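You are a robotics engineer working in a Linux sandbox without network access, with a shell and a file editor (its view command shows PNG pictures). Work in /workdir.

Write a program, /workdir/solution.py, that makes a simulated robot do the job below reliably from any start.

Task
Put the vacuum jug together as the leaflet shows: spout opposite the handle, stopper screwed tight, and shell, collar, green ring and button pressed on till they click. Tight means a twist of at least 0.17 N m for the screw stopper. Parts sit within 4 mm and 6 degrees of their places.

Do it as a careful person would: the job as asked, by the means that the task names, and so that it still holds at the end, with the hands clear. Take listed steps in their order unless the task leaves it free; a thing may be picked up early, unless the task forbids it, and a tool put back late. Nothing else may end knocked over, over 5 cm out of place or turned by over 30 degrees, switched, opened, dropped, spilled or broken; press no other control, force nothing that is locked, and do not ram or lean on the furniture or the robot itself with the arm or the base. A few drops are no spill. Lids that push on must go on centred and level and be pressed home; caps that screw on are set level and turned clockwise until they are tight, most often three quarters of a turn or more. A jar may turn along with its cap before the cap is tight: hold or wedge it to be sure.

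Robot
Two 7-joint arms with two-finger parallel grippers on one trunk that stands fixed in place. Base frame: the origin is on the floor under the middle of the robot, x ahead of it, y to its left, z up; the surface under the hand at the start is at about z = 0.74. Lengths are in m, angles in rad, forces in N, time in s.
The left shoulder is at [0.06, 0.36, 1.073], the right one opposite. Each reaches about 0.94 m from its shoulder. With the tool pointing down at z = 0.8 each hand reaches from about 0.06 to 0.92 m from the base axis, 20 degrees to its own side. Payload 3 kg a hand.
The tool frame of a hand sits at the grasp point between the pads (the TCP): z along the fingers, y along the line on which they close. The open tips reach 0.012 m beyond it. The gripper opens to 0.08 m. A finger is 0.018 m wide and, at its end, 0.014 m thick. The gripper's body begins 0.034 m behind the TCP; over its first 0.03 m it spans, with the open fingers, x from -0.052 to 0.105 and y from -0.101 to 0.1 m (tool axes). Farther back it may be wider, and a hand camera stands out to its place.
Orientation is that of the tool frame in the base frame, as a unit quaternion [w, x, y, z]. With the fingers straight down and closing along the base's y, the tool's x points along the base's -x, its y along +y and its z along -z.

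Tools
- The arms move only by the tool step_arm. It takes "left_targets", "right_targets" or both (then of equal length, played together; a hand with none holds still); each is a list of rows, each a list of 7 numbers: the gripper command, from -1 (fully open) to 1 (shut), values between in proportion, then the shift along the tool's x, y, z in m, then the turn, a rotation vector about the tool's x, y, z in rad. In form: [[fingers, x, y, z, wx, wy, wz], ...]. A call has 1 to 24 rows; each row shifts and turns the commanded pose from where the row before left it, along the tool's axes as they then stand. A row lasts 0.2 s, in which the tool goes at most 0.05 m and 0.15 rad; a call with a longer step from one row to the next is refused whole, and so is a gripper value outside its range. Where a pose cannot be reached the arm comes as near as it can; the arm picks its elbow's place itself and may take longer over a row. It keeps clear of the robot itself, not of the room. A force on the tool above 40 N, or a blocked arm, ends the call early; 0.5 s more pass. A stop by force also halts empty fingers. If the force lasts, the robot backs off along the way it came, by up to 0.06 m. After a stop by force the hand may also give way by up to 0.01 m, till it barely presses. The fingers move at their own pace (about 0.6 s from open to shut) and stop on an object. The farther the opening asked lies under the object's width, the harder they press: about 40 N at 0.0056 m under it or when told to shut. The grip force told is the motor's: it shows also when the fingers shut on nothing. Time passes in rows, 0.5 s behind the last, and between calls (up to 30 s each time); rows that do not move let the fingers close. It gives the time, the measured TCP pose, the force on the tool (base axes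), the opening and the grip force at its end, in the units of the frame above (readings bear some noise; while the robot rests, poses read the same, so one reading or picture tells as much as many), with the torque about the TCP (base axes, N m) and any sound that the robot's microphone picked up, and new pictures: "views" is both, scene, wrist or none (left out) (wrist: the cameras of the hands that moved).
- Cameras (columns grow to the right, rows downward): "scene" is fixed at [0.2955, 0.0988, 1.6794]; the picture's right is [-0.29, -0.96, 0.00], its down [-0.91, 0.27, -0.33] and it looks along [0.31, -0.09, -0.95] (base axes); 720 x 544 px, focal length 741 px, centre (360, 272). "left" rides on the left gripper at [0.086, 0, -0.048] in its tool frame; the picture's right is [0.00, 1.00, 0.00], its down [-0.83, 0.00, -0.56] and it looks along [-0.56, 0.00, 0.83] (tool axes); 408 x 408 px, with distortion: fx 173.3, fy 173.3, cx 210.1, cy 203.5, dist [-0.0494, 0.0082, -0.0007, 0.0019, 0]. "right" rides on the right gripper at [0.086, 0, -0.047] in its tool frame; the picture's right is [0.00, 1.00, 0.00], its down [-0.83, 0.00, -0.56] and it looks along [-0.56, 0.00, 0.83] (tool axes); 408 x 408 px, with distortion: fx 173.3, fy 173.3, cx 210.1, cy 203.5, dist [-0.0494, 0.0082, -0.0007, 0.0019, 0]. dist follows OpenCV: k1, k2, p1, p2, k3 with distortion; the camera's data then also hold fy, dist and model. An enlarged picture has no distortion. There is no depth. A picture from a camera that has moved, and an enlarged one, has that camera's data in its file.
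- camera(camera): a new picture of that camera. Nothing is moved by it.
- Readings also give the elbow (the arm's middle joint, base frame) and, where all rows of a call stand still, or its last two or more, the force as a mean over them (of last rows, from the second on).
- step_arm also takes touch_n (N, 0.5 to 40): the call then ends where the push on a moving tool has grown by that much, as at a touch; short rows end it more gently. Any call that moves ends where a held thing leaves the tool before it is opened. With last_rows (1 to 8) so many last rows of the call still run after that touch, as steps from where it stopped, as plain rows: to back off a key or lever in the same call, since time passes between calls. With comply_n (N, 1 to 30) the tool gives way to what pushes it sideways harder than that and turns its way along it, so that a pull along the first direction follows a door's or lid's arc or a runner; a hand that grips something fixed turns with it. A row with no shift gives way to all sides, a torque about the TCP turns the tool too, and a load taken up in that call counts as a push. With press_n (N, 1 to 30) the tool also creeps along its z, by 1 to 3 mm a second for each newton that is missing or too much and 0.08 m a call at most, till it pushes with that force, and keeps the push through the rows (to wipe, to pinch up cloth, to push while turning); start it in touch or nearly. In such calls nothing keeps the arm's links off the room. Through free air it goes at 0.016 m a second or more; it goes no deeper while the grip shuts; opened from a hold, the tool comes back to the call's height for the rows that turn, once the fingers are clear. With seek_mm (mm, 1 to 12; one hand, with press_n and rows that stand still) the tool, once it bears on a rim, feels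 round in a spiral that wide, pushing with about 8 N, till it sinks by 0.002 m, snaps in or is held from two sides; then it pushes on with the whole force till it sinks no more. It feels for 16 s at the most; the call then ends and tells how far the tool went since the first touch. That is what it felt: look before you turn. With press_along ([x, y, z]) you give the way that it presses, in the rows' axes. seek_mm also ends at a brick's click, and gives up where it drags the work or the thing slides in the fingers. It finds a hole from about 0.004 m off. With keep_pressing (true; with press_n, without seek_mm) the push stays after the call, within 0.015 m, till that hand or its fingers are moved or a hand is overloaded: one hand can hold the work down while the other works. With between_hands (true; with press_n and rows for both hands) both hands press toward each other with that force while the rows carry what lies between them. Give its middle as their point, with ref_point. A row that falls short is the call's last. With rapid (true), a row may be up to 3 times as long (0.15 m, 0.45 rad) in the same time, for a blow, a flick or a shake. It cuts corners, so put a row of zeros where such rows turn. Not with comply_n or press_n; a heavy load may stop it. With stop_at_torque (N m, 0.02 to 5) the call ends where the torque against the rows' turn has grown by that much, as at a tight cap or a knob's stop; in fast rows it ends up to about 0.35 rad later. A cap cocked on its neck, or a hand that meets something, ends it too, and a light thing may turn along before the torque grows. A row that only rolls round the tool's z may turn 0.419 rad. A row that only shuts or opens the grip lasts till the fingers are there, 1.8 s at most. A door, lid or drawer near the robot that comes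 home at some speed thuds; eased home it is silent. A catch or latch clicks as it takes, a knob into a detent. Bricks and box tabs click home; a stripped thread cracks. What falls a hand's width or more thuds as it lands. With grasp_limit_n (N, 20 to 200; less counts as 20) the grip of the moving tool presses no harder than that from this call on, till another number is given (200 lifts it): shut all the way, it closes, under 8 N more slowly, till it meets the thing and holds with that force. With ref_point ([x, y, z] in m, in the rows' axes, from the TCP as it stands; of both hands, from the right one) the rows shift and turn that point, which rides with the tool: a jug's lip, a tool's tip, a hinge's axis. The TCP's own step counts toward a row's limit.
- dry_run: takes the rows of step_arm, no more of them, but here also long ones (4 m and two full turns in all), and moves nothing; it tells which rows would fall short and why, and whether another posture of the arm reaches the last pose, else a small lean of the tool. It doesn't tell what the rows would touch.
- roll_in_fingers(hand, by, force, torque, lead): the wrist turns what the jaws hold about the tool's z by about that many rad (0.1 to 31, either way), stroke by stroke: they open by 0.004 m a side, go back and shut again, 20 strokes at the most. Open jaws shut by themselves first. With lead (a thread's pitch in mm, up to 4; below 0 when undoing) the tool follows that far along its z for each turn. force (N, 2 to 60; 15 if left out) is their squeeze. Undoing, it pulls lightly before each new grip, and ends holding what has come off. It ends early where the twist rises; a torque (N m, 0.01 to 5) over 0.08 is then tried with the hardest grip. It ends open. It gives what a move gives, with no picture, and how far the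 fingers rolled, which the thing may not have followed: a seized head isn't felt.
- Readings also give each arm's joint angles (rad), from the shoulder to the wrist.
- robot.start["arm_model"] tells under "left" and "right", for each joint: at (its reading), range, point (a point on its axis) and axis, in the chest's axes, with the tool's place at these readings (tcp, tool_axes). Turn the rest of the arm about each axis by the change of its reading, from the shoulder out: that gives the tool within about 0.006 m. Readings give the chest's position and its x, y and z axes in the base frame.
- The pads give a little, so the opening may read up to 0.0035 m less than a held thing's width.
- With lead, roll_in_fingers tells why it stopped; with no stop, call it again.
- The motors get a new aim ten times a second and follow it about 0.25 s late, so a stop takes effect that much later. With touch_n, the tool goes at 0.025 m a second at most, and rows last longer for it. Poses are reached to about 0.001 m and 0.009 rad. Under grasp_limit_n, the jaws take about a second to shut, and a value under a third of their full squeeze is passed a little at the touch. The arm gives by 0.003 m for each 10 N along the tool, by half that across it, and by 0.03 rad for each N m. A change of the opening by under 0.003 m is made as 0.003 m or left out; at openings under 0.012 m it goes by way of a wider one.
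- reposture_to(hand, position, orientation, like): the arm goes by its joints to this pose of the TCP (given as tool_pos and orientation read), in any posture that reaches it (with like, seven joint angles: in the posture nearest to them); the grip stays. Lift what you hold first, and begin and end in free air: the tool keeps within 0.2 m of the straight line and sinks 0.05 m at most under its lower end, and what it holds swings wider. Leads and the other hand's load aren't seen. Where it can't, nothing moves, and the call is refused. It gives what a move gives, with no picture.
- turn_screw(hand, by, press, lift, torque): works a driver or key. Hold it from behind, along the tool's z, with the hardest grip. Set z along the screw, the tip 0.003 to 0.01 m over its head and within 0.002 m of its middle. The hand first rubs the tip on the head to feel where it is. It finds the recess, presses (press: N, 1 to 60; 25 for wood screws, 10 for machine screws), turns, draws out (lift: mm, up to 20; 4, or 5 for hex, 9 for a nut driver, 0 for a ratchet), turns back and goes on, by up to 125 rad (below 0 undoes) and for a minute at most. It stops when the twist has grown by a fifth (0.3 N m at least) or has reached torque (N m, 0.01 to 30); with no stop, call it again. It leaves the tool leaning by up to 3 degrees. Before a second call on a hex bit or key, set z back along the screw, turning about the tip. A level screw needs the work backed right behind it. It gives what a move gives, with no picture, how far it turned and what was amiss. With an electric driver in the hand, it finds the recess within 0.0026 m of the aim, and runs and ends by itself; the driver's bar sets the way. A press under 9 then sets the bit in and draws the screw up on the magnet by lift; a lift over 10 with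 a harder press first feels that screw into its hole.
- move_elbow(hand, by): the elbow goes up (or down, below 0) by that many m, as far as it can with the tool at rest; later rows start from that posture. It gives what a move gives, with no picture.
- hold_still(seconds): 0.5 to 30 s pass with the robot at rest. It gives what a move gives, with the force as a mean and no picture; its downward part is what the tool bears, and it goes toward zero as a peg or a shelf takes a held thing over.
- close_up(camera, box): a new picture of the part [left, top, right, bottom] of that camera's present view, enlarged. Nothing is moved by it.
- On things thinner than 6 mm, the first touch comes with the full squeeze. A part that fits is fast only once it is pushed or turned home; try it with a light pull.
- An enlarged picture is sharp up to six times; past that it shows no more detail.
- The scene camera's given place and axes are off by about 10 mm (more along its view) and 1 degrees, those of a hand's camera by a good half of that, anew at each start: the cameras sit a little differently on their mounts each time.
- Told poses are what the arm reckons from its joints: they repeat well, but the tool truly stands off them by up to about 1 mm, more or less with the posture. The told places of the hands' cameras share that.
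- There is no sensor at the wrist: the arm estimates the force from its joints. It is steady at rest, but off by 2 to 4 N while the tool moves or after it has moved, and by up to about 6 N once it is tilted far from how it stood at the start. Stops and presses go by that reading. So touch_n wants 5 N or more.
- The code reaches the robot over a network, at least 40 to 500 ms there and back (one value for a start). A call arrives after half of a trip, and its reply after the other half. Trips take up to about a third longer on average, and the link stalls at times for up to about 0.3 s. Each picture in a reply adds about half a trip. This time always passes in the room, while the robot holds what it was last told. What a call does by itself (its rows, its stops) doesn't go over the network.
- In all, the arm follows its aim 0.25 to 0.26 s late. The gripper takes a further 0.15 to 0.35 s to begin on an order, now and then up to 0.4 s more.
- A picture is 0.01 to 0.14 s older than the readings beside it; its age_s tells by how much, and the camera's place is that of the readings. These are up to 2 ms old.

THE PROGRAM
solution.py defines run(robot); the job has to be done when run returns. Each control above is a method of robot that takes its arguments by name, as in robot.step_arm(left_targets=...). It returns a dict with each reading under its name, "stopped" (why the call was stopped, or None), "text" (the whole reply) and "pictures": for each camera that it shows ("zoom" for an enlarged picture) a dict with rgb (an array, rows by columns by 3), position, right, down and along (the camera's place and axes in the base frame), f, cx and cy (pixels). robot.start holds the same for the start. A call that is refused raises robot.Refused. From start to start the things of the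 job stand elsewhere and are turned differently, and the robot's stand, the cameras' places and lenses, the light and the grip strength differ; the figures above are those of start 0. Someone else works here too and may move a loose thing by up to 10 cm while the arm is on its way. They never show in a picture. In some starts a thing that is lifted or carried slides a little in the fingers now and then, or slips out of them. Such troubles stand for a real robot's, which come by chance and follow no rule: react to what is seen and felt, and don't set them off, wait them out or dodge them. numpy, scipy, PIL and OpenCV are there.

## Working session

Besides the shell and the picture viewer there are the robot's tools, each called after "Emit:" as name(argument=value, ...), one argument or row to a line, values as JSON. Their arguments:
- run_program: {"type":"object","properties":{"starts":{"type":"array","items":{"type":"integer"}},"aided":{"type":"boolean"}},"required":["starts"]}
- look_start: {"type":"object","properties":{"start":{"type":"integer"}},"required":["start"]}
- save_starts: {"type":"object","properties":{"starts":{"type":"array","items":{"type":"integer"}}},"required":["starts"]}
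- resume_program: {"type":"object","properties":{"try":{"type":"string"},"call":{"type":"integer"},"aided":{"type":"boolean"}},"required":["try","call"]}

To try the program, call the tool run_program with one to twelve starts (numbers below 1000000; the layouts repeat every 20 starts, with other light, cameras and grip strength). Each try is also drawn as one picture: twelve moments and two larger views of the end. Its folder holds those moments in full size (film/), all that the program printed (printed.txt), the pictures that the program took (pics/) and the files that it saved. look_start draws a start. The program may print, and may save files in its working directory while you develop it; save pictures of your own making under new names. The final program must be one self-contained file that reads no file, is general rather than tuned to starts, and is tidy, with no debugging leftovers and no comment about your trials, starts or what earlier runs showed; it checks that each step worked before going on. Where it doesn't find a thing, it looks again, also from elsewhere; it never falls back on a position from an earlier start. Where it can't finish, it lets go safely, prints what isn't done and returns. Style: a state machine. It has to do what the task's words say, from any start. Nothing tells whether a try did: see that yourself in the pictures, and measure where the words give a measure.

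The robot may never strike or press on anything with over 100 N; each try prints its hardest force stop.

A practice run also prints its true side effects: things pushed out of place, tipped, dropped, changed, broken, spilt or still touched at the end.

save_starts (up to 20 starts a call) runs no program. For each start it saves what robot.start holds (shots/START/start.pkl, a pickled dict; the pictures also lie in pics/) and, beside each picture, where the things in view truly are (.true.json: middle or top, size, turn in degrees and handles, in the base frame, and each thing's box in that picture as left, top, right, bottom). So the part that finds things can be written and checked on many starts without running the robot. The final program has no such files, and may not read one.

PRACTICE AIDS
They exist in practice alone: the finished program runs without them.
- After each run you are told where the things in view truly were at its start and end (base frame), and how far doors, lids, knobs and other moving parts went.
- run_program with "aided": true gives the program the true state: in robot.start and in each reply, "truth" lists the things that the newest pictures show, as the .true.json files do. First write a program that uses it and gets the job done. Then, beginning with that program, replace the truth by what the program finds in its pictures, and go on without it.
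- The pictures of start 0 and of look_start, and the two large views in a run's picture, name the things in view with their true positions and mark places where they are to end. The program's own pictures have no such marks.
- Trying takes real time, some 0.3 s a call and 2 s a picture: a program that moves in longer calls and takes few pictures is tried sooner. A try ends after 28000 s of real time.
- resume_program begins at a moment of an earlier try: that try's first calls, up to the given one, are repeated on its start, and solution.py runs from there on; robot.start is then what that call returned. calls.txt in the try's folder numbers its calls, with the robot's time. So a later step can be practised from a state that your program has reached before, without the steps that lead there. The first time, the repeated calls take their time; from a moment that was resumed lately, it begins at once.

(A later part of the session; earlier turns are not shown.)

```bash
cd /workdir && cat src/h_job.py; cat dev/spy.py dev/mk.py dev/sum.py
```

```text
# ---------------------------------------------------------------- the job

SURVEY_STATIONS = [(0.36, 0.28, -0.05), (0.59, 0.28, 0.3), (0.59, 0.05, 0.3), (0.36, 0.05, -0.05)]
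CALIBRATION_STATIONS = [(1.6, 0.086, 0.21), (1.2, 0.22, 0.21), (0.2, 0.0, 0.21), (0.2, 0.086, 0.42), (0.0, 0.2, 0.36),
                        (0.0, 0.28, 0.21), (-1.2, 0.22, 0.21), (-2.9, 0.086, 0.21), (-2.9, 0.0, 0.33)]
SHELL_BORE_Z = 0.151
PLAIN = 0.35
SCREW_PRESS, SCREW_TWIST = 10, 0.26
MOST_TROUBLES, MOST_TIME = 14, 1500


class Job:
    """The state machine. A state is a method that returns the next state.

    survey -> calibrate -> locate -> choose -> pick -> carry -> set_aside -> choose
                                                             -> aim -> insert -> press, screw or release -> inspect -> choose
    Trouble in any state leads to recover.
    """

    def __init__(self, robot):
        self.robot = robot
        self.arms = [Arm(robot, "left"), Arm(robot, "right")]
        self.world = World(self.arms)
        self.views = []
        self.move = None
        self.unchecked = None
        self.jug_lost = False
        self.troubles = 0
        self.clicks_due = 0
        self.twists = []
        self.faults = {}

    def run(self):
        state = self.survey
        while state:
            try:
                state = state()
            except (Trouble, self.robot.Refused) as trouble:
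                print(f"{state.__name__}: {trouble}")
                self.troubles += 1
                state = self.recover if state != self.finish else None
        for name in self.world.to_do:
            print(f"Not done: the {name} is not fitted.")
        if self.unlatched > 0:
            self.faults["click"] = "a joint was not heard to click"
        for fault in self.faults.values():
            print(f"Not sure: {fault}.")
        if not self.world.to_do and not self.faults:
            print("The jug is put together.")

    # ------------------------------------------------------------ moving and measuring

    def travel(self, goal):
        if np.linalg.norm(goal.p - self.arm.pose.p) + np.linalg.norm(goal.R - self.arm.pose.R) > 1e-6:
            self.arm.move(*route(self.arm, goal, self.world.obstacles()))

    def park(self, arm):
        goal = tool_down([0.45, 0.6 * arm.sign, 1.2], 0.5 * arm.sign)
        if apart(arm.pose.p, goal.p) > 0.03:
            self.arm = arm
            self.travel(goal)

    def use(self, arm):
        self.park(self.arms[arm is self.arms[0]])
        self.arm = arm

    def overhead(self, point, tool):
        """Where the camera looks straight down on a point, with the hand turned as the tool is."""
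        yaw = bearing(tool.R[:, 1]) - np.pi / 2
        for back in (0.0, CAMERA_OFFSET / 2, CAMERA_OFFSET):
            found = vantage(self.arm, point, yaw, self.world.obstacles(), back, 0.1)
            if found:
                return found
        return tool.raised(0.15)

    def measure(self, shape, guess, tools, reach, freedom):
        """Looks at a shape from each of the tool poses. Gives its pose, or None if it is not there."""
        self.views = []
        for tool in tools:
            self.travel(tool)
            self.views.append(self.arm.hide_part(self.arm.look_at(shape, guess, max(reach))))
            pose = home_in(self.views, shape, guess, reach)
            pose, _ = fit(self.views, shape, pose, freedom, Pose(pose.place(shape.middle)))
            if min(fit([view], shape, pose, doubt(0.3 * MM, 0.3 * MM))[1] for view in self.views) < PLAIN:
                return None
        return pose

    def measure_yaw(self, name, pose):
        """Looks at the handle or the spout, if need be from high above. Gives the pose turned to match."""
        arm, shape = self.arm, POINTERS[name]
        turned, quality = turned_to_fit([arm.look_at(shape, pose, 0.015)], shape, pose, 0.3)
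        for swing in (0.0, 0.8, -1.6):
            yaw = bearing(arm.pose.R[:, 1]) - np.pi / 2 + swing
            tool = quality < PLAIN and vantage(arm, top(name, pose), yaw, self.world.obstacles(), 0.025, 0.22)
            if tool:
                self.travel(tool)
                turned, quality = turned_to_fit([arm.look_at(CLOSE[name], pose, 0.07)], shape, pose, np.pi)
                turned, quality = turned_to_fit([arm.look_at(shape, turned, 0.015)], shape, turned, 0.1)
        if quality < PLAIN:
            raise Trouble(f"it is not to be seen how the {name} is turned")
        return turned

    def measure_hold(self):
        """Looks how the part sits in the fingers, since it may have slid."""
        arm = self.arm
        if arm.part == "shell" and arm.hold.axis[2] > -0.99:
            return self.measure_swing()
        shape = CLOSE[arm.part]
        view = arm.look_at(SHAPES["collar"] if arm.part == "collar" else shape, arm.part_pose, 4 * MM)
        sideways = arm.part != "cushion"
        tilt = sideways and shape.height < 0.1
        pose = home_in([view], shape, arm.part_pose, [0, 2 * MM * sideways, 5 * MM], arm.pose.R)
        pose, quality = fit([view], shape, pose, [0, MM * sideways, MM, 0.01 * tilt, 0.02 * tilt, 0],
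                            Pose(pose.place(shape.middle), arm.pose.R))
        if quality < PLAIN and sideways:
            raise Trouble(f"the {arm.part} does not sit right in the fingers")
        if arm.part == "collar":
            pose, _ = turned_to_fit([view], SHAPES["collar"], pose, 0.06)
        arm.hold = arm.pose.inverse() @ pose
        if arm.part == "shell":
            self.measure_skirt()

    def measure_skirt(self):
        """Finds from its lower end how the upright shell hangs."""
        arm = self.arm
        view = arm.look_at(SKIRT, arm.part_pose, 8 * MM)
        pose = arm.part_pose
        neck = Pose(pose.place(SHAPES["shell"].height * UP))
        skirt, _ = fit([view], SKIRT, home_in([view], SKIRT, pose, [8 * MM, 8 * MM, 0]), doubt(MM, 0))
        pose = neck @ Pose(R=turn_between(pose.axis, neck.p - skirt.p)) @ neck.inverse() @ pose
        pose, quality = fit([view], SKIRT, pose, doubt(0, 0, 0.005), neck)
        if quality < PLAIN:
            raise Trouble("the shell does not hang straight")
        arm.hold, self.views = arm.pose.inverse() @ pose, [view]

    def measure_swing(self):
        """Finds how far the shell, held at a slant, has swung toward plumb between the pads."""
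        arm, shape, hinge = self.arm, SHAPES["shell"], Pose([0, 0, 0.005])
        view = arm.look_at(shape, arm.part_pose, 0.05)
        axis, up = arm.hold.axis, arm.pose.R[2]
        plumb = wrap(np.arctan2(up[0], up[2]) - np.arctan2(axis[0], axis[2]))
        poses = [arm.pose @ hinge @ Pose(R=turn([0, swing, 0])) @ hinge.inverse() @ arm.hold
                 for swing in np.arange(min(plumb, 0) - 0.15, max(plumb, 0) + 0.15, 0.03)]
        pose, _ = best_match([view], shape, poses, grid(MM, [4 * MM, 2 * MM, 4 * MM]) @ arm.pose.R.T, MM, 8)
        pose, quality = fit([view], shape, pose, [2 * MM, MM, 2 * MM, 0.03, 0.03, 0.02], arm.pose)
        if quality < PLAIN:
            raise Trouble("the shell does not sit right in the fingers")
        arm.hold = arm.pose.inverse() @ pose

    def line_up(self, goal):
        """Brings the held part to the goal, coming at it anew until the arm lands true."""
        arm = self.arm
        pilot = SHELL_BORE_Z * UP * (arm.part == "shell")
        for attempt in range(8):
            tool = goal @ arm.hold.inverse()
            aside = Pose(tool.p + 3 * MM * unit(np.cross(tool.p - arm.shoulder, UP)) + 4 * MM * UP, tool.R)
            arm.move(aside, tool.raised(4 * MM), tool, step=0.02)
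            self.measure_hold()
            pose, slack = arm.part_pose, 1 + 0.2 * attempt
            lean = np.linalg.norm(pose.axis - goal.axis) * SHAPES[arm.part].height
            if apart(pose.place(pilot), goal.place(pilot)) < 0.3 * MM * slack and lean < MM * slack:
                return

    @property
    def unlatched(self):
        """How many joints have still to click, by what was heard."""
        return self.clicks_due + sum(arm.heard["pop"] - arm.heard["snap"] for arm in self.arms)

    def push_home(self, most):
        """Pushes down by small steps until all has clicked or the force has grown by most; then eases off."""
        arm, idle = self.arm, self.arm.push
        for _ in range(14):
            if self.unlatched <= 0 or arm.push - idle > most:
                break
            arm.play([arm.row(1.3 * MM * arm.press_way)])
        arm.play([arm.row(-arm.GIVE * max(arm.push - idle, 0) * arm.press_way)])

    def let_go(self):
        arm, name = self.arm, self.move.name
        arm.part = None
        arm.grip(STEPS[name].width + (0.007 if arm.pose.tilt > 3 else 0.018))
        arm.move(arm.pose @ Pose([0, 0, -0.045]), step=0.02)

    # ------------------------------------------------------------ states: finding things

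    def survey(self):
        """Takes pictures of the whole table, from other angles each time."""
        yaw = (0.0, 0.4, -0.4)[self.troubles % 3]
        self.views = []
        for arm in sorted(self.arms, key=lambda arm: arm is not self.arm):
            self.use(arm)
            arm.set_fingers(arm.WIDEST)
            for x, y, pitch in SURVEY_STATIONS:
                self.travel(tool_down([x, y * arm.sign - 0.01, 1.1], yaw, pitch))
                self.views.append(arm.look_around())
        return self.locate if all(arm.camera.calibrated for arm in self.arms) else self.calibrate

    def calibrate(self):
        """Looks at the foot from many sides to learn how each camera sits on its hand."""
        self.world.fixtures = find_leaflet(self.views).place(LEAFLET.cloud)
        foot, shape = find_part(self.views, "foot", self.world.fixtures, step=8 * MM), SHAPES["foot"]
        if foot is None:
            raise Trouble("the foot is not to be seen")
        for arm in sorted(self.arms, key=lambda arm: arm is not self.arm):
            if arm.camera.calibrated:
                continue
            self.use(arm)
            views, mounts = [], []
            for roll, back, height in CALIBRATION_STATIONS:
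                yaw = bearing(foot.p - arm.shoulder) + arm.sign * roll
                tool = vantage(arm, foot.place(shape.height * UP), yaw, self.world.fixtures, back, height)
                if tool:
                    self.travel(tool)
                    views.append(arm.look_at(shape, foot, 0.02))
                    mounts.append(arm.pose.inverse() @ views[-1].told)
            foot, agreeing = calibrate(arm.camera, views, foot) if views else (foot, 0)
            if agreeing < max(3, 0.7 * len(views)):
                arm.camera.fix = Pose()
                raise Trouble("the views of the foot do not agree")
            arm.camera.mount = Pose(np.mean([mount.p for mount in mounts], 0),
                                    Rotation.from_matrix([mount.R for mount in mounts]).mean().as_matrix())
            arm.camera.calibrated = True
        self.world.place_jug(foot.p)
        return self.locate

    def find_jug(self, taken):
        """Looks in the views for the jug round its last place."""
        world = self.world
        name = [name for name in ("foot", "liner", "shell") if name in world.fitted][-1]
        last = world.parts[name].p
        pose = find_part(self.views, name, taken, last[:2] + [[-0.15], [0.15]], base=last[2] - TABLE_Z)
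        if pose is None:
            raise Trouble("the jug is not to be seen")
        world.place_jug(pose.p, pose.yaw)
        self.jug_lost = False

    def locate(self):
        """Finds the leaflet, the loose parts and the free table in the survey's pictures."""
        world, views = self.world, self.views
        leaflet = find_leaflet(views)
        known = [leaflet.place(LEAFLET.cloud)]
        if self.jug_lost:
            self.find_jug(known[0])
        for view in views:
            view.hide(leaflet.place(LEAFLET.hull))
        parts = {}
        for name in world.fitted + [name for name in SEARCH_ORDER if name in world.to_do and name != self.unchecked]:
            pose = world.parts[name] if name in world.fitted else find_part(views, name, np.vstack([*known, world.fixtures]))
            if pose is None:
                raise Trouble(f"the {name} is not to be seen")
            parts[name] = pose
            known.append(pose.place(SHAPES[name].cloud))
            for view in views:
                view.hide(pose.place(SHAPES[name].hull))
        if world.table is None:
            world.table = TableMap(views, parts.values(), np.vstack(known))
        world.parts, world.fixtures = parts, np.vstack([known[0], world.table.foreign])
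        return self.choose

    def seek_jug(self):
        """With a part in the hand, looks from high up for where the jug has gone."""
        arm, world = self.arm, self.world
        jug = world.parts["foot"].p
        height = max(top(name, world.parts[name])[2] for name in world.fitted) - TABLE_Z + 0.16 + SHAPES[arm.part].height
        self.views = []
        for swing, back in ((0.9, 0.0), (0.3, 0.2), (0.0, -0.08), (-0.9, 0.1), (-1.8, 0.0)):
            yaw = bearing(jug - arm.shoulder) + arm.sign * swing + 0.3 * (self.troubles % 2)
            tool = vantage(arm, jug, yaw, world.obstacles(), back, max(height, 0.3))
            if tool:
                self.travel(arm.pose.at_height(max(arm.pose.p[2], tool.p[2])))
                self.travel(tool)
                self.views.append(arm.hide_part(arm.look_around()))
        self.find_jug(world.obstacles(*world.fitted))
        return self.carry

    # ------------------------------------------------------------ states: moving a part

    def choose(self):
        if self.unchecked:
            return self.inspect
        if not self.world.to_do or self.arm.time > MOST_TIME:
            return self.finish
        self.move = self.world.next_move()
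        return self.pick

    def pick(self):
        world, (name, arm, hold) = self.world, self.move[:3]
        self.use(arm)
        pose, step = world.parts[name], STEPS[name]
        tool, opening = pose @ hold.inverse(), approach_opening(name, pose)
        arm.set_fingers(opening)
        if pose.tilt > 1:
            seen = self.measure(SHAPES[name], pose, [tool.raised(0.14), tool.raised(0.07)],
                                [0.008, 0.008, 0], doubt(2 * MM, 0, 0, 0.03))
        else:
            seen = self.measure(CLOSE[name], pose, [self.overhead(top(name, pose), tool), tool.raised(0.045)],
                                [0.008, 0.008, 0.002], doubt(MM, MM))
        if seen is None:
            raise Trouble(f"the {name} is no longer where it was")
        if name == "collar":
            seen = self.measure_yaw(name, seen)
        tool = seen.at_height(pose.p[2]) @ hold.inverse()
        arm.move(tool.raised(0.035), step=0.02)
        if arm.descend(arm.pose.p[2] - tool.p[2], 0.005) > 3 * MM:
            raise Trouble(f"something is in the way over the {name}")
< truncated lines 308-329 >
...m, name, arm.hold, any_way_round(spot), False, ROOMY)
            if move.gap >= TIGHT:
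                self.move = move
                return self.set_aside
        raise Trouble(f"there is no place for the {name}")

    def set_aside(self):
        arm, name, target = self.arm, self.move.name, self.move.target
        for _ in range(3):
            self.travel(target.raised(0.03) @ arm.hold.inverse())
            self.measure_hold()
            if arm.part_pose.tilt < 0.03:
                break
        arm.move(target.raised(0.012) @ arm.hold.inverse(), step=0.01)
        arm.descend(arm.part_pose.p[2] - TABLE_Z + 3 * MM, 1.5 * MM)
        pose = arm.part_pose
        if pose.p[2] > TABLE_Z + 5 * MM:
            self.move = self.move._replace(target=upright(list(self.world.spots(name))[self.troubles % 3]))
            raise Trouble(f"something is in the way under the {name}")
        self.world.parts[name] = upright(pose.p, pose.yaw).at_height(TABLE_Z)
        self.let_go()
        return self.choose

    # ------------------------------------------------------------ states: fitting a part

    def aim(self):
        """Measures, with the hand that holds the part, where the jug stands."""
        arm, world, name, target = self.arm, self.world, self.move.name, self.move.target
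        step = STEPS[name]
        tool, onto = target @ arm.hold.inverse(), world.parts[step.onto]
        tools = [self.overhead(top(step.onto, onto), tool)] + [tool.raised(step.entry + 0.02)] * (name != "shell")
        seen = self.measure(FITTED[step.onto], onto, tools, [0.006, 0.006, 0.002], doubt(MM, MM))
        if seen is None:
            self.jug_lost = True
            raise Trouble("the jug is no longer where it was")
        world.place_jug(seen.p)
        self.move = self.move._replace(target=Pose(seen.at_height(target.p[2]).p, target.R))
        return self.sleeve if name == "shell" else self.insert

    def sleeve(self):
        """Lowers the shell over the liner, and aims its neck at the liner's and its skirt at the foot."""
        arm, target, foot = self.arm, self.move.target, self.world.parts["foot"]
        self.travel(target.raised(0.182) @ arm.hold.inverse())
        self.measure_hold()
        arm.move(target.raised(0.175) @ arm.hold.inverse())
        if arm.descend(0.13, 0.005) > 3 * MM:
            raise Trouble("the shell does not go over the liner")
        self.measure_hold()
        self.views[0].hide(arm.part_pose.place(SHAPES["shell"].hull))
        shape = SHAPES["foot"]
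        seen, quality = fit(self.views, shape, home_in(self.views, shape, foot, [3 * MM, 3 * MM, 0]), doubt(MM, 0))
        if quality >= PLAIN:
            base = seen.at_height(target.p[2]).p
            leaning = turn_between(UP, target.place(SHELL_BORE_Z * UP) - base)
            self.move = self.move._replace(target=Pose(base, leaning @ target.R))
        return self.insert

    def insert(self):
        arm, name, target = self.arm, self.move.name, self.move.target
        step = STEPS[name]
        self.clicks_due = len([name for name in self.world.fitted + [name] if name in STEPS and STEPS[name].pusher is not None])
        self.line_up(target.raised(step.entry + 3 * MM))
        for feel in (False, True):
            if feel:
                arm.play([arm.row()] * 2, press_n=8, seek_mm=3)
            arm.descend(arm.pose.p[2] - (target.p[2] + step.grasp + step.rest - 2 * MM), 1.5 * MM)
            if arm.part_pose.p[2] - target.p[2] < step.rest + 3 * MM:
                arm.part, self.unchecked = None, name
                return self.screw if name == "stopper" else self.release if step.pusher is None else self.press
        raise Trouble(f"the {name} does not go in")

    def press(self):
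        """Presses the part on till it clicks: in the grip, and if that slips, with the fingertips."""
        arm, name = self.arm, self.move.name
        self.push_home(28)
        if self.unlatched > 0:
            self.let_go()
            arm.grip(STEPS[name].pusher)
            arm.descend(0.06, 1.5 * MM)
            self.push_home(33)
            arm.move(arm.pose.raised(0.04), step=0.02)
        return self.release if arm.gripping else self.inspect

    def screw(self):
        """Turns the stopper clockwise till it is tight. Pressing on it keeps the jug from turning along."""
        arm, seat, twists = self.arm, self.move.target, self.twists
        self.faults["stopper"] = "the stopper was not felt to be tight"
        for regrip in range(6):
            if regrip or arm.roll_left(1) < 1 or not arm.gripping:
                self.grip_anew(seat.raised(0.037))
            if self.unlatched > 0:
                self.push_home(26)
            pressing = self.unlatched
            for stroke in range(int(arm.roll_left(1) / 0.36) + 1):
                rows = [arm.row(spin=[0, 0, 0.12])] * 3 if stroke else [arm.row()] * 5
                arm.play(rows, press_n=SCREW_PRESS, press_along=arm.press_way.tolist(), keep_pressing=True)
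                if arm.pose.p[2] < seat.p[2] + 0.0315 or not arm.gripping or self.unlatched > pressing:
                    break
                twists += [arm.twist] * bool(stroke)
                if len(twists) > 8 and np.mean(twists[-3:]) - np.median(twists[:-3]) > SCREW_TWIST:
                    del self.faults["stopper"]
                    break
            arm.play([arm.row(-arm.GIVE * SCREW_PRESS * arm.press_way)])
            if "stopper" not in self.faults:
                break
        return self.release

    def grip_anew(self, grasp):
        """Opens the fingers, winds the wrist back and takes the stopper again."""
        arm = self.arm
        arm.grip(0.066)
        start, back = tool_down(grasp.p, bearing(arm.pose.R[:, 1]) - np.pi / 2), max(arm.roll_left(-1), 0)
        arm.move(*(start.turned(-by) for by in np.linspace(0, back, 20)))
        arm.settle(start.turned(-back))
        arm.grip(0, grasp_limit_n=200)
        if abs(arm.opening - STEPS["stopper"].width) > 2.5 * MM:
            raise Trouble("the fingers have missed the stopper")

    def release(self):
        self.let_go()
        return self.inspect

    def inspect(self):
        """Checks from two sides that the part sits level and at its height."""
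        world, name = self.world, self.unchecked
        seat, tool = self.move.target, self.move.target @ self.move.hold.inverse()
        yaw = bearing(self.arm.pose.R[:, 1]) - np.pi / 2
        world.parts[name] = seat = upright(seat.p, seat.yaw)
        tools = [tool_down(tool.p + 0.045 * UP, yaw), self.overhead(top(name, seat), tool_down(tool.p, yaw))]
        seen = self.measure(FITTED[name], seat.raised(3 * MM), tools, [0.004, 0.004, 0.007], doubt(MM, MM, 0.03))
        if seen is None:
            del world.parts[name]
            self.unchecked = None
            raise Trouble(f"the {name} is not to be seen in the jug")
        if seen.p[2] - seat.p[2] > 2.5 * MM or seen.tilt > 0.07:
            world.parts[name] = upright(seen.p, seat.yaw)
            self.unchecked = None
            self.troubles += 1
            return self.choose
        if name in ("shell", "collar", "stopper"):
            shell = self.measure_yaw("shell", Pose(seen.at_height(world.parts["shell"].p[2]).p, world.parts["shell"].R))
            if name == "collar" and abs(wrap(self.measure_yaw(name, upright(seen.p, seat.yaw)).yaw - shell.yaw)) > 0.1:
                self.faults["spout"] = "the spout does not seem to be opposite the handle"
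            world.parts["shell"] = shell
        world.fitted.append(name)
        world.place_jug(seen.p if name in ("shell", "collar", "stopper") else world.parts["foot"].p)
        self.unchecked = None
        return self.choose

    # ------------------------------------------------------------ states: when something has gone wrong

    def recover(self):
        """Gets the hand clear, and takes the job up again where that can be done."""
        arm = self.arm
        if self.troubles > MOST_TROUBLES or arm.time > MOST_TIME:
            return self.finish
        arm.play([arm.row()] * 3)
        if not arm.part:
            arm.grip(min(arm.opening + 0.008, arm.WIDEST))
        if arm.pose.p[2] < 1.0 + 0.1 * (arm.part == "shell"):
            arm.move(arm.pose.raised(0.2 if arm.part == "shell" else 0.1), step=0.02)
        if arm.part:
            return self.seek_jug if self.jug_lost else self.carry
        return self.inspect if self.unchecked else self.survey

    def finish(self):
        if self.arm.part:
            self.move = self.move._replace(fits=False, target=upright(next(self.world.spots(self.arm.part))))
            self.carry()()
        for arm in sorted(self.arms, key=lambda arm: arm is not self.arm):
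            self.park(arm)


def run(robot):
    Job(robot).run()

# ---------------------------------------------------------------- dev spy
import pickle, time as _time, traceback
np.set_printoptions(suppress=True, precision=2, linewidth=200)
_out=open('log.txt','w')
def say(*a): print(*a,file=_out,flush=True)
def mm(v): return (np.asarray(v)*1e3).round(1)
class Spy:
    def __init__(s,robot): s.robot=robot;s.start=robot.start;s.n=0;s.Refused=robot.Refused;s.t=0;s.pic=None
    def __getattr__(s,k):
        def call(**a):
            s.n+=1;o=getattr(s.robot,k)(**a);s.t=o.get('t',s.t)
            if o.get('pictures'): s.pic=list(o['pictures'].values())[0]
            odd=[l[:230] for l in o['text'].split('\n') if not l.startswith(('left_','right_','left ','right ','chest','t:','stops so far'))]
            if k not in('close_up','camera') and odd:
                h='left' if 'left_targets' in a else 'right';say('      #',s.n,'touch' if 'changed by as much' in odd[0] and len(odd)==1 else [x.replace('; the commanded pose is now the measured one','') for x in odd],'z%.1f F%.1f w%.1f'%(o[h+'_tool_pos'][2]*1e3-740,o[h+'_force'][2],o[h+'_grip_width']*1e3))
            return o
        return call
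_views=[];_q=[]
_view=Arm.view
def view(s,picture):
    v=_view(s,picture);v.idx=len(_views)
    _views.append(dict(pic={k:(cv2.imencode('.jpg',x,[1,97,cv2.IMWRITE_JPEG_SAMPLING_FACTOR,cv2.IMWRITE_JPEG_SAMPLING_FACTOR_444])[1] if k=='rgb' else x) for k,x in picture.items()},hand=s.side,opening=s.opening,call=s.robot.n,
        fix=(s.camera.fix.p,s.camera.fix.R),mount=(s.camera.mount.p,s.camera.mount.R),held=s.part and (s.part,s.hold.p.copy(),s.hold.R)))
    return v
Arm.view=view
_look=Arm.look_at
def look_at(s,shape,pose,margin):
    v=_look(s,shape,pose,margin);_views[-1].update(name=[k for k,x in SHAPES.items() if x.outline is shape.outline][0],zone=shape.zone,pose=(pose.p,pose.R));return v
Arm.look_at=look_at
_fit=fit
def fit(*a,**k):
    r=_fit(*a,**k);_q.append(r[1]);return r
def wrapm(cls,name,before=None,after=None):
    f=getattr(cls,name)
    def g(s,*a,**k):
        del _q[:];b=before and before(s,*a,**k);r=f(s,*a,**k)
        if after: after(s,b,r,*a,**k)
        return r
    g.__name__=name;setattr(cls,name,g)
def qs(n=4): return 'q '+' '.join('%.2f'%x for x in _q[-n:])+' v%d'%(len(_views)-1)
wrapm(Job,'measure',None,lambda s,b,r,sh,g,*a:say('   measure',_views[-1]['name'],r and '%s z%.1f tilt %.3f'%(mm(r.p-g.p),r.p[2]*1e3-740,r.tilt),qs(5)))
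wrapm(Job,'measure_yaw',None,lambda s,b,r,n,g,*a:say('   yaw',n,'%.1f d%.1f'%(np.degrees(r.yaw),np.degrees(wrap(r.yaw-g.yaw))),qs(2)))
wrapm(Job,'measure_hold',lambda s:s.arm.hold,lambda s,b,r:say('   hold',mm(s.arm.hold.place(CLOSE[s.arm.part].middle)-b.place(CLOSE[s.arm.part].middle)),mm(turn_of(s.arm.hold.R@b.R.T)),'w%.1f'%(s.arm.opening*1e3),qs(3)))
wrapm(Job,'line_up',None,lambda s,b,r,g:say('   lined',mm(s.arm.part_pose.p-g.p),mm(s.arm.part_pose.axis-g.axis)[:2]))
_play=Arm.play
def play(s,rows,**o):
    _play(s,rows,**o)
    if o.get('keep_pressing'): _out.write(' %.2f/%.1f/%.0f'%(s.twist,s.pose.p[2]*1e3-740,s.push))
Arm.play=play
wrapm(Job,'grip_anew',None,lambda s,b,r,g:say('   regrip w%.1f'%(s.arm.opening*1e3),mm(s.arm.pose.p-g.p)))
wrapm(Job,'push_home',lambda s,m:(s.robot.n,s.arm.pose.p[2]),lambda s,b,r,m:say('   push',s.robot.n-b[0],'dz',mm(s.arm.pose.p[2]-b[1]),s.unlatched,'F%.1f'%s.arm.push))
_desc=Arm.descend
def descend(s,d,st):
    r=_desc(s,d,st);say('   descend',mm(d),'short',mm(r),'F%.1f'%s.push);return r
Arm.descend=descend
_cal=calibrate
def calibrate(cam,views,foot):
    r=_cal(cam,views,foot);say('   cal',mm(cam.fix.p),mm(turn_of(cam.fix.R)),mm(r[0].p),r[1],'of',len(views),qs(len(views)));return r
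def pk(x): return (x.p,x.R)
def dump(s):
    w=s.world;m=s.move
    pickle.dump(dict(n=s.robot.n,parts={k:pk(p) for k,p in w.parts.items()},fitted=w.fitted,fixtures=w.fixtures,table=w.table and {k:v for k,v in w.table.__dict__.items() if k!='cells'},arm=s.arms.index(s.arm),
      move=m and (m.name,s.arms.index(m.arm),pk(m.hold),pk(m.target),m.fits,m.gap),unchecked=s.unchecked,
      arms=[(pk(a.camera.fix),pk(a.camera.mount),a.fingers,a.bias,a.part,pk(a.hold)) for a in s.arms]),open('state_%03d.pkl'%s.robot.n,'wb'))
def enter(name):
    def f(s):
        m=s.move
        say('%s c%d t%.0f'%(name,s.robot.n,s.robot.t),*([m.name,m.arm.side,'fits' if m.fits else m.target.p[:2],'gap %d'%(m.gap*1e3),'lean %.2f'%np.arccos(min(1,-m.hold.axis[2]))] if name in('pick','aim','set_aside') else []))
        if name in('choose','aim'): dump(s)
    return f
for _n in 'survey calibrate locate seek_jug choose pick carry set_aside aim sleeve insert press screw release inspect recover finish'.split():
    wrapm(Job,_n,enter(_n),(lambda s,b,r:say('   ',' '.join('%s%s'%(k[:4],mm(p.place(SHAPES[k].middle)[:2]).round().astype(int)) for k,p in s.world.parts.items()))) if _n=='locate' else None)
_print=print
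def print(*a,**k):
    _print(*a,**k)
    if not k: say('!!',*a)
def run(robot):
    r=Spy(robot)
    try: Job(r).run()
    finally:
        _print('calls',r.n,'t %.0f'%r.t);pickle.dump(_views,open('views.pkl','wb'))
import sys,glob,os
src='\n'.join(open(f).read().rstrip('\n')+'\n' for f in sorted(glob.glob('/workdir/src/[a-z]_*.py')) if os.path.basename(f)[0]<=sys.argv[1])
open('/workdir/solution.py','w').write(src+''.join('\n'+open(f).read() for f in sys.argv[2:]))
# summary of runs: sum.py 033
import sys,glob,re
for d in sorted(glob.glob(f'/workdir/runs/{sys.argv[1]}_start*')):
    L=open(d+'/log.txt').read().split('\n')
    ev=[];state=''
    for l in L:
        if re.match(r'[a-z_]+ c\d+',l): state=l;
        if re.match(r'(pick|aim) ',l): part=l.split()[3]
        if 'since the first touch' in l: ev.append('seek:'+part)
        if re.search('pop|thud|crack|leant|blocked|force on the tool was|above',l): ev.append(state.split()[0]+':'+re.sub(r'.*# ','',l)[:110])
        if l.startswith('!!') and 'put together' not in l: ev.append(state.split()[1]+l[2:90])
    moves=[l.split()[3][:4]+l.split()[4][0].upper()+('' if 'fits' in l else '~') for l in L if l.startswith('pick ')]
    print(d.split('/')[-1],state,' '.join(moves));[print('      ',e) for e in ev[:int(sys.argv[2]) if len(sys.argv)>2 else 8]]
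```

```bash
cd /workdir && sed -n 300,335p src/h_job.py; python3 dev/sum.py 033 16; ls runs/033_start67 runs/033_start67/film | head -60
```

```text
        if seen is None:
            raise Trouble(f"the {name} is no longer where it was")
        if name == "collar":
            seen = self.measure_yaw(name, seen)
        tool = seen.at_height(pose.p[2]) @ hold.inverse()
        arm.move(tool.raised(0.035), step=0.02)
        if arm.descend(arm.pose.p[2] - tool.p[2], 0.005) > 3 * MM:
            raise Trouble(f"something is in the way over the {name}")
        arm.grip(0, grasp_limit_n=step.squeeze)
        if not (arm.gripping and -0.008 < arm.opening - step.width < 0.002):
            raise Trouble(f"the fingers have missed the {name}")
        arm.part, arm.hold = name, arm.pose.inverse() @ seen
        arm.hold.p[1] += hold.place(CLOSE[name].middle)[1] - arm.hold.place(CLOSE[name].middle)[1]
        del world.parts[name]
        arm.move(arm.pose.raised(0.16 if pose.tilt > 1 else 0.03), step=0.012)
        self.measure_hold()
        return self.carry

    def carry(self):
        """Decides, by how the part really sits in the hand, how it is to be set down."""
        arm, world, name = self.arm, self.world, self.arm.part
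        if self.move.fits:
            move = world.placing(arm, name, arm.hold, world.seats(name), True, ROOMY)
            if move.target:
                self.move = move
                return self.aim
        for spot in itertools.chain([] if self.move.fits else [self.move.target.p], world.spots(name)):
            move = world.placing(arm, name, arm.hold, [self.move.target.at_height(TABLE_Z)] * (spot is self.move.target.p), False, ROOMY)
            if move.gap < SAFE:
                move = world.placing(arm, name, arm.hold, any_way_round(spot), False, ROOMY)
            if move.gap >= TIGHT:
                self.move = move
                return self.set_aside
        raise Trouble(f"there is no place for the {name}")

    def set_aside(self):
033_start60 finish c458 t830 baskR~ buttR~ cushR lineL shelL~ shelL sealL collR baskR stopL ringR buttR
033_start61 finish c598 t938 collR~ ringR~ collR~ buttL~ cushL lineL shelL~ shelL sealR collR baskR stopL ringR buttR
       c56 pick: the collar is no longer where it was
       c496 aim: the jug is no longer where it was
       c515 aim: the jug is no longer where it was
       c533 aim: the jug is no longer where it was
       c553 aim: the jug is no longer where it was
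033_start62 finish c444 t733 sealL~ buttL~ cushL lineL shelL~ shelR sealL collR baskR stopL ringR buttR
033_start63 finish c439 t1342 cushL lineL shelR~ shelR~ shelR~ shelR~ shelR~ shelR~ shelR~ shelR~ shelR~ shelR~ shelR~ shelR~ shelR~ shelR~ shelR~
       c114 pick: the right arm did not get where it was sent
       c137 pick: the right arm did not get where it was sent
       c160 pick: the right arm did not get where it was sent
       c183 pick: the right arm did not get where it was sent
       c206 pick: the right arm did not get where it was sent
       c229 pick: the right arm did not get where it was sent
       c252 pick: the right arm did not get where it was sent
       c275 pick: the right arm did not get where it was sent
       c298 pick: the right arm did not get where it was sent
       c321 pick: the right arm did not get where it was sent
       c344 pick: the right arm did not get where it was sent
       c367 pick: the right arm did not get where it was sent
       c390 pick: the right arm did not get where it was sent
       c413 pick: the right arm did not get where it was sent
       c436 pick: the right arm did not get where it was sent
       c439 Not done: the shell is not fitted.
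033_start67 finish c573 t813 cushR lineL shelL~ shelL sealR collR baskR stopR ringR ringR~ ringR buttL
       screw:360 ['heard: pop'] z234.3 F10.1 w50.8
       c403 pick: something is in the way over the ring
       c573 Not sure: a joint was not heard to click.
033_start68 finish c610 t1136 cushR lineL shelR~ shelR~ shelR~ shelR~ shelR~ shelR~ shelR~ shelR~ shelL sealR collR baskR stopL ringR buttR
       c111 pick: the right arm did not get where it was sent
       c134 pick: the right arm did not get where it was sent
       c158 pick: the right arm did not get where it was sent
       c182 pick: the right arm did not get where it was sent
       c205 pick: the right arm did not get where it was sent
       c229 pick: the right arm did not get where it was sent
       c253 pick: the right arm did not get where it was sent
033_start69 finish c459 t878 cushL lineL shelL~ shelL sealR collR collR baskR stopL ringL buttR
       c208 pick: the collar is no longer where it was
       seek:ring
       c441 insert: the button does not sit right in the fingers
033_start70 finish c464 t838 collR~ ringR~ cushR lineL shelL~ shelL sealL collR baskL stopR ringR buttR
033_start71 set_aside c1013 t1426 button left [0.28 0.03] gap 30 lean 0.01 cushL lineL shelL~ shelR sealR collR baskL stopR ringR buttR buttR buttR buttR buttL buttL buttL buttL buttL buttL buttL buttL buttL
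       seek:collar
       c412 aim: the jug is no longer where it was
       aim:429 ['heard: thud, thud', 'stopped in row 7 (right hand): the held thing left the tool'] z346.9 F-1.4 w0.0
       c428 aim: the button has left the fingers
       c448 pick: the fingers have missed the button
       c477 pick: the button is no longer where it was
       c835 aim: the jug is no longer where it was
       c1009 aim: the jug is no longer where it was
       c1013 finish: the button does not sit right in the fingers
       c1013 Not done: the button is not fitted.
       c1013 Not sure: a joint was not heard to click.
033_start72 finish c376 t1049 baskR~ sealL~ collR~
       c91 choose: there is no room to get at the cushion
       c111 choose: there is no room to get at the cushion
       c130 choose: there is no room to get at the cushion
       c149 choose: there is no room to get at the cushion
       c168 choose: there is no room to get at the cushion
       c204 choose: there is no room to get at the cushion
       c224 choose: there is no room to get at the cushion
       c243 choose: there is no room to get at the cushion
       c262 choose: there is no room to get at the cushion
       c281 choose: there is no room to get at the cushion
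       c300 choose: there is no room to get at the cushion
       c319 choose: there is no room to get at the cushion
       c338 choose: there is no room to get at the cushion
       c357 choose: there is no room to get at the cushion
       c376 choose: there is no room to get at the cushion
       c376 Not done: the cushion is not fitted.
runs/033_start67:
calls.txt
film
film.png
log.txt
pics
printed.txt
solution.py
state_056.pkl
state_067.pkl
state_083.pkl
state_094.pkl
state_114.pkl
state_132.pkl
state_142.pkl
state_180.pkl
state_190.pkl
state_216.pkl
state_226.pkl
state_253.pkl
state_262.pkl
state_283.pkl
state_292.pkl
state_403.pkl
state_430.pkl
state_447.pkl
state_456.pkl
state_506.pkl
state_517.pkl
state_573.pkl
views.pkl

runs/033_start67/film:
00_0s.png
01_23s.png
02_49s.png
03_95s.png
04_157s.png
05_198s.png
06_251s.png
07_315s.png
08_389s.png
09_539s.png
10_666s.png
11_818s.png
```

```bash
cd /workdir && sed -n '/^pick c190/,$p' runs/033_start67/log.txt | cut -c1-400
```

```text
(no output)
```

```bash
cd /workdir && sed -n '/^pick c9[0-9]/,/^choose c1[3-9]/p' runs/033_start63/log.txt | cut -c1-300 | head -40; echo ......; sed -n '/^pick c9[0-9]/,/^choose c1[3-9]/p' runs/033_start68/log.txt | cut -c1-300 | head -30; sed -n 108,116p runs/033_start63/calls.txt | cut -c1-600
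```

```text
......
108 244.1 s step_arm
109 246.9 s step_arm
110 248.6 s step_arm
111 250.4 s step_arm
112 250.8 s close_up
113 253.5 s step_arm
114 253.9 s close_up
115 261.9 s step_arm
116 269.7 s step_arm
```

```bash
cd /workdir && awk '/^pick c19/{f=1} f' runs/033_start67/log.txt | cut -c1-500; echo; grep -n '^[a-z]' runs/033_start67/log.txt | sed -n 28,40p
```

```text
69:press c164 t289
72:release c173 t296
73:inspect c175 t300
76:choose c180 t303
77:pick c180 t303 seal right fits gap 27 lean 0.00
81:carry c190 t323
82:aim c190 t323 seal right fits gap 30 lean 0.00
84:insert c194 t328
96:release c210 t344
97:inspect c212 t346
99:choose c216 t350
100:pick c216 t350 collar right fits gap 15 lean 0.00
105:carry c226 t363
```

```bash
cd /workdir && awk '/^pick .* shell/{f=1} f' runs/033_start63/log.txt | cut -c1-300 | head -16; echo ......;  awk '/^pick .* shell/{f=1} f' runs/033_start68/log.txt | cut -c1-300 | head -16
```

```text
pick c114 t254 shell right [0.32 0.31] gap 4 lean 1.02
!! pick: the right arm did not get where it was sent
recover c117 t272
survey c120 t277
locate c137 t312
    foot[454 157] cush[454 157] line[454 157] seal[611 -68] ring[377 -82] butt[272 113] shel[346 360] coll[269 -67] stop[373   4] bask[ 434 -221]
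choose c137 t312
pick c137 t312 shell right [0.32 0.31] gap 4 lean 1.02
!! pick: the right arm did not get where it was sent
recover c140 t350
survey c143 t355
locate c160 t391
    foot[454 157] cush[454 157] line[454 157] seal[610 -68] ring[377 -82] butt[272 114] shel[346 360] coll[267 -66] stop[373   3] bask[ 434 -221]
choose c160 t391
pick c160 t391 shell right [0.32 0.31] gap 4 lean 1.02
!! pick: the right arm did not get where it was sent
......
pick c111 t210 shell right [0.4  0.25] gap 30 lean 0.77
!! pick: the right arm did not get where it was sent
recover c114 t223
survey c117 t227
locate c134 t256
    foot[580  49] cush[580  49] line[580  49] seal[530 -70] ring[ 645 -133] butt[309 -68] shel[390 280] coll[387 -58] stop[569 182] bask[ 376 -243]
choose c134 t256
pick c134 t256 shell right [0.4  0.25] gap 30 lean 0.77
!! pick: the right arm did not get where it was sent
recover c137 t289
survey c140 t293
locate c158 t323
    foot[580  49] cush[580  49] line[580  49] seal[530 -70] ring[ 644 -132] butt[308 -68] shel[390 280] coll[386 -58] stop[569 183] bask[ 375 -242]
choose c158 t323
pick c158 t323 shell right [0.4  0.25] gap 30 lean 0.77
!! pick: the right arm did not get where it was sent
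```

```bash
cd /workdir && sed -n '100,$p' runs/033_start67/log.txt | cut -c1-500; cat dev/r5.py; cat dev/t16.py
```

```text
pick c216 t350 collar right fits gap 15 lean 0.00
   measure collar [ 2.   1.7 -0.9] z-0.9 tilt 0.000 q 0.93 0.93 0.71 0.93 0.67 v83
   yaw collar -163.1 d-1.1 q 0.44 v84
   descend 35.7 short -0.8 F-0.2
   hold [-0.   0.2 -0.1] [ -0.2   1.7 -33.4] w58.8 q 0.70 0.25 v85
carry c226 t363
aim c226 t363 collar right fits gap 30 lean 0.00
   measure seal [ 1.2 -0.1  0.1] z179.1 tilt 0.000 q 0.93 0.93 0.85 0.93 0.79 v87
insert c230 t369
   hold [ 0.  -0.3  1.4] [-1.1 -2.8 58.2] w57.8 q 0.48 0.24 v88
   hold [ 0.  0. -0.] [ 0.  -0.4 62.4] w57.8 q 0.45 0.33 v89
   lined [ 0.1 -0.2 -0.2] [-1.4  2.1]
      # 235 touch z207.7 F0.5 w57.8
   descend 28.2 short 2.2 F4.4
press c236 t378
      # 241 ['heard: snap'] z206.3 F18.0 w57.8
   push 6 dz -1.1 0 F6.9
release c242 t382
inspect c244 t385
   measure collar [-1.5  0.3 -3.4] z169.6 tilt 0.002 q 0.80 0.80 0.66 0.79 0.84 v91
   yaw shell -130.6 d-0.7 q 0.98 v92
   yaw collar -135.9 d-6.0 q 0.53 0.56 v95
choose c253 t392
pick c253 t392 basket right fits gap 27 lean 0.00
   measure basket [0.3 1.5 0.4] z0.4 tilt 0.000 q 0.78 0.78 0.78 0.78 0.79 v97
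   descend 35.7 short -0.6 F-0.4
   hold [-0.   0.3 -0.3] [  4.5 -14.7   0. ] w6.7 q 0.79 v98
carry c262 t405
aim c262 t405 basket right fits gap 30 lean 0.01
   measure collar [ 0.1  0.  -0.5] z169.5 tilt 0.000 q 0.83 0.83 0.76 0.83 0.81 v100
insert c266 t410
   hold [-0. -0.  0.] [ 0.3  1.1 -0. ] w6.7 q 0.86 v101
   hold [-0. -0. -0.] [-0.  0. -0.] w6.7 q 0.86 v102
   hold [-0. -0.  0.] [ 0.2 -0.   0. ] w6.7 q 0.86 v103
   hold [-0.  0.  0.] [-0.2  0.3  0. ] w6.7 q 0.87 v104
   lined [ 0.3 -0.1  0.2] [1.5 0.4]
   descend 75.2 short 0.7 F0.2
release c277 t428
inspect c279 t431
   measure basket [ 0.1 -0.6 -2.6] z143.4 tilt 0.002 q 0.60 0.60 0.74 0.59 0.92 v106
choose c283 t434
pick c283 t434 stopper right fits gap 30 lean 0.00
   measure stopper [1.2 0.4 0.3] z0.3 tilt 0.000 q 0.99 0.99 0.74 0.99 0.72 v108
   descend 35.0 short -0.1 F0.8
   hold [0.  0.3 0.2] [-0.3  0.2  0. ] w51.0 q 0.80 v109
carry c292 t447
aim c292 t447 stopper right fits gap 30 lean 0.00
   measure collar [ 0.   0.1 -0.2] z169.8 tilt 0.000 q 0.80 0.80 0.75 0.80 0.74 v111
insert c296 t453
   hold [ 0.  -0.   2.3] [ 1.3 -6.9  0. ] w50.6 q 0.73 v112
   hold [0. 0. 0.] [-0.4  0.3 -0. ] w50.6 q 0.71 v113
   lined [ 0.1 -0.3  0. ] [ 0.5 -3.5]
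      # 301 touch z240.4 F-0.7 w50.6
      # 302 touch z240.4 F-0.2 w50.6
   descend 29.2 short 4.6 F-0.2
screw c302 t462
 -0.01/240.5/9 -0.02/240.3/7 -0.12/240.1/8 -0.01/240.0/10 0.03/239.8/11 0.02/239.6/10 -0.11/239.5/10   regrip w51.0 [-0.4  0.3  0.3]
 0.09/235.2/9 0.00/235.1/10 0.04/235.0/10 -0.16/234.7/12 -0.10/234.4/11 0.00/234.2/12 -0.07/234.1/10 -0.03/233.9/12 0.04/233.8/10 -0.16/233.6/10 -0.06/233.6/9 -0.01/233.4/11 0.15/233.1/11 0.03/232.7/9 0.19/232.5/11   regrip w50.4 [-0.5  0.4  0.5]
 -0.12/235.4/9 -0.12/235.1/12 0.07/234.9/10 0.10/234.7/10 0.08/234.5/8 -0.08/234.2/11 0.04/234.0/9 0.03/233.8/10 -0.03/233.6/9 0.06/233.4/10 0.02/233.2/10 0.09/233.2/11 0.09/233.0/11 -0.02/232.9/7 0.00/232.7/10   regrip w50.8 [ 0.3 -0.  -0.1]
 -0.10/234.8/12 0.35/234.7/9      # 360 ['heard: pop'] z234.3 F10.1 w50.8
 0.15/234.5/10   regrip w50.4 [-0.4 -0.   0.1]
   push 11 dz -1.1 1 F2.0
 0.02/233.9/10 0.03/233.7/9 0.23/233.7/10 0.08/233.6/13 0.05/233.6/10 0.11/233.6/10 0.14/233.6/9 0.18/233.6/9 0.16/233.6/8 0.27/233.8/9 0.20/233.7/9 0.34/233.7/9 0.29/233.7/10 0.28/233.7/12release c393 t591
inspect c395 t594
   measure stopper [-0.8 -0.9 -2.7] z198.3 tilt 0.002 q 0.82 0.81 0.84 0.81 0.90 v115
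   yaw shell -59.8 d70.8 q 0.97 0.97 v118
choose c403 t599
pick c403 t599 ring right fits gap 17 lean 0.00
   measure ring [1.5 1.  0.6] z0.6 tilt 0.000 q 0.88 0.89 0.82 0.88 0.83 v120
      # 409 touch z23.4 F-0.3 w58.4
      # 410 touch z23.2 F-0.1 w58.4
   descend 35.4 short 8.7 F-0.1
!! pick: something is in the way over the ring
recover c410 t610
survey c413 t614
locate c430 t639
    foot[544 -80] cush[544 -80] line[544 -80] shel[544 -80] seal[544 -80] coll[544 -80] bask[544 -80] stop[544 -80] ring[ 562 -472] butt[ 346 -232]
choose c430 t639
pick c430 t639 ring right [ 0.56 -0.29] gap 8 lean 0.25
   measure ring [ 0.8  0.8 -0.4] z-0.4 tilt 0.000 q 0.90 0.90 0.62 0.90 0.85 v130
   descend 34.4 short -0.5 F0.8
   hold [ 0.   0.3 -0.4] [-4.3  0.3  0. ] w45.4 q 0.85 v131
carry c440 t662
set_aside c440 t662 ring right [ 0.56 -0.29] gap 21 lean 0.25
   hold [-0.   0.  -0.1] [-0.1 -0.1  0. ] w45.4 q 0.89 v132
      # 444 touch z16.9 F0.6 w45.4
      # 445 touch z16.9 F0.0 w45.4
   descend 15.4 short 3.1 F0.0
choose c447 t674
pick c447 t674 ring right fits gap 30 lean 0.00
   measure ring [ 0.  -0.2  0.2] z0.2 tilt 0.000 q 0.90 0.90 0.61 0.90 0.83 v134
   descend 34.6 short 0.8 F-0.1
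   hold [-0.   0.2 -0.4] [ 0.7  0.7 -0. ] w46.0 q 0.82 v135
carry c456 t684
aim c456 t684 ring right fits gap 30 lean 0.00
   measure stopper [ 0.1 -0.1 -0.1] z197.9 tilt 0.000 q 0.98 0.98 0.93 0.98 0.88 v137
insert c460 t690
   hold [0.  0.  0.1] [-1.3  1.3 -0. ] w44.9 q 0.80 v138
   hold [ 0. -0. -0.] [-0.2 -0.2  0. ] w44.9 q 0.80 v139
   hold [0. 0. 0.] [ 0.1  0.1 -0. ] w44.9 q 0.81 v140
   hold [ 0.  0. -0.] [0.1 0.1 0. ] w44.9 q 0.81 v141
   hold [ 0. -0. -0.] [-0.2 -0.2  0. ] w44.9 q 0.82 v142
   lined [-0.   0.1  0.2] [9.1 5.5]
      # 471 touch z250.3 F0.7 w44.9
      # 472 touch z250.3 F0.7 w44.9
   descend 12.6 short 2.7 F0.7
press c472 t703
      # 478 ['heard: snap'] z248.9 F16.3 w44.9
   push 11 dz -1.5 1 F2.9
      # 488 touch z257.5 F0.8 w29.8
   descend 60.0 short 24.2 F0.8
   push 13 dz -0.2 1 F4.9
inspect c502 t733
   measure ring [-0.2  0.4 -3. ] z234.0 tilt 0.002 q 0.92 0.92 0.78 0.91 0.92 v144
choose c506 t737
pick c506 t737 button left fits gap 30 lean 0.00
   measure button [-0.7 -0.8  0.3] z0.3 tilt 0.000 q 0.93 0.93 0.86 0.93 0.85 v146
   descend 35.1 short -0.5 F0.9
   hold [ 0.  -0.3 -0.7] [ -1.3 -13.   -0. ] w26.7 q 0.59 v147
carry c517 t757
aim c517 t757 button left fits gap 30 lean 0.01
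   measure stopper [-1.8 -1.4  0.1] z198.1 tilt 0.000 q 0.48 0.52 0.51 0.56 0.50 v149
insert c521 t763
   hold [ 0.  -0.1 -0.3] [ -0.9 -10.9  -0. ] w26.5 q 0.46 v150
   hold [0.  0.2 0. ] [-7.6  0.8 -0. ] w26.5 q 0.43 v151
   hold [ 0.   0.1 -0. ] [-3.4 -0.7 -0. ] w26.5 q 0.39 v152
   hold [ 0.   0.1 -0. ] [-2.9 -0.6 -0. ] w26.5 q 0.39 v153
   hold [ 0.  -0.1  0. ] [ 2.6 -0.6  0. ] w26.5 q 0.39 v154
   lined [-0.3  0.3 -0.6] [-1.3  1. ]
   descend 10.7 short 1.4 F6.3
press c533 t775
      # 535 ['heard: snap'] z257.3 F8.0 w26.5
   push 15 dz -1.1 1 F16.3
      # 552 touch z266.9 F1.6 w0.0
      # 553 touch z266.9 F1.1 w0.0
   descend 60.0 short 33.7 F1.1
   push 15 dz -0.2 1 F10.7
inspect c569 t809
   measure button [-0.9  0.2 -2.8] z233.2 tilt 0.011 q 0.86 0.87 0.73 0.75 0.97 v156
choose c573 t813
finish c573 t813
!! Not sure: a joint was not heard to click.

np.set_printoptions(suppress=True, precision=2, linewidth=200)
def run(robot):
    def tr(o): return ' '.join('%s %s y%.0f t%.1f'%(t['name'].split()[-1],(np.array(t['centre'])*1e3).round(1),t['yaw'],t['tilt']) for t in (o['truth'].values() if isinstance(o['truth'],dict) else o['truth']) if t['name'].split()[-1] in('stopper','shell','foot'))
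    def show(tag,o):
        print(tag,np.array(o['left_tool_pos'])*1e3,o['left_force'],o['left_moment'],o.get('heard') or '',o['stopped'] or '');return o.get('heard')
    w,x,y,z=robot.start['left_orientation'];R=Rotation.from_quat([x,y,z,w]).as_matrix()
    def go(d,**k): return robot.step_arm(left_targets=[[1,*map(float,np.array(d)*1e-3@R),0,0,0]],**k)
    u=np.array([-.84,.54,0])
    for i in range(7): h=show('p',go(np.array([0,0,-1.8])+.36*u))
    print(tr(robot.camera(camera='left')))
    for i in range(5): h=show('u',go(np.array([0,0,1.8])-.36*u))
    for i in range(6):
        if h: break
        h=show('side',go(-u))
    print(tr(robot.camera(camera='left')))
    for i in range(12):
        if h: break
        h=show('side',go(u))
    print(tr(robot.camera(camera='left')))
from harness import *
class FT:
    def __init__(s,P):
        s.cells=cells(TableMap.AREA,.005);ys=max(p.place(SHAPES[k].middle)[1] for k,p in P.items())+.04;xs=min(p.place(SHAPES[k].middle)[0] for k,p in P.items())-.06
        s.room=np.minimum(s.cells[...,:2]-[xs,-.8],np.array([1.05,ys])-s.cells[...,:2]).min(-1)
def world(i):
    r=FakeRobot(i);arms=[Arm(r,'left'),Arm(r,'right')];th=true_things(i)
    W=World(arms);W.parts={NAMES[t['name']]:true_pose(NAMES[t['name']],t) for t in th if t['name'] in NAMES};W.fixtures=true_fixtures(th);W.table=FT(W.parts)
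    return W
if __name__=='__main__':
  for i in range(int(sys.argv[1]),20,2):
    W=world(i);out=[];t0=time.time();tm=0
    try:
        while W.to_do and len(out)<20:
            t1=time.time();m=W.next_move();tm=max(tm,time.time()-t1)
            out.append('%s%s%s%d'%(m.name[:4] if m.fits else m.name[:4].upper(),'' if m.fits else str(m.target.p[:2].round(2))+'/'*int(m.hold.axis[2]>-.99),m.arm.side[0].upper(),m.gap*1e3)+'!'*(W.margin<SAFE))
            W=W.after(m.name,m.target,m.fits)
    except Trouble as e: out.append(str(e))
    print(i,' '.join(out),'%.0fs max %.0f'%(time.time()-t0,tm),flush=True)
```

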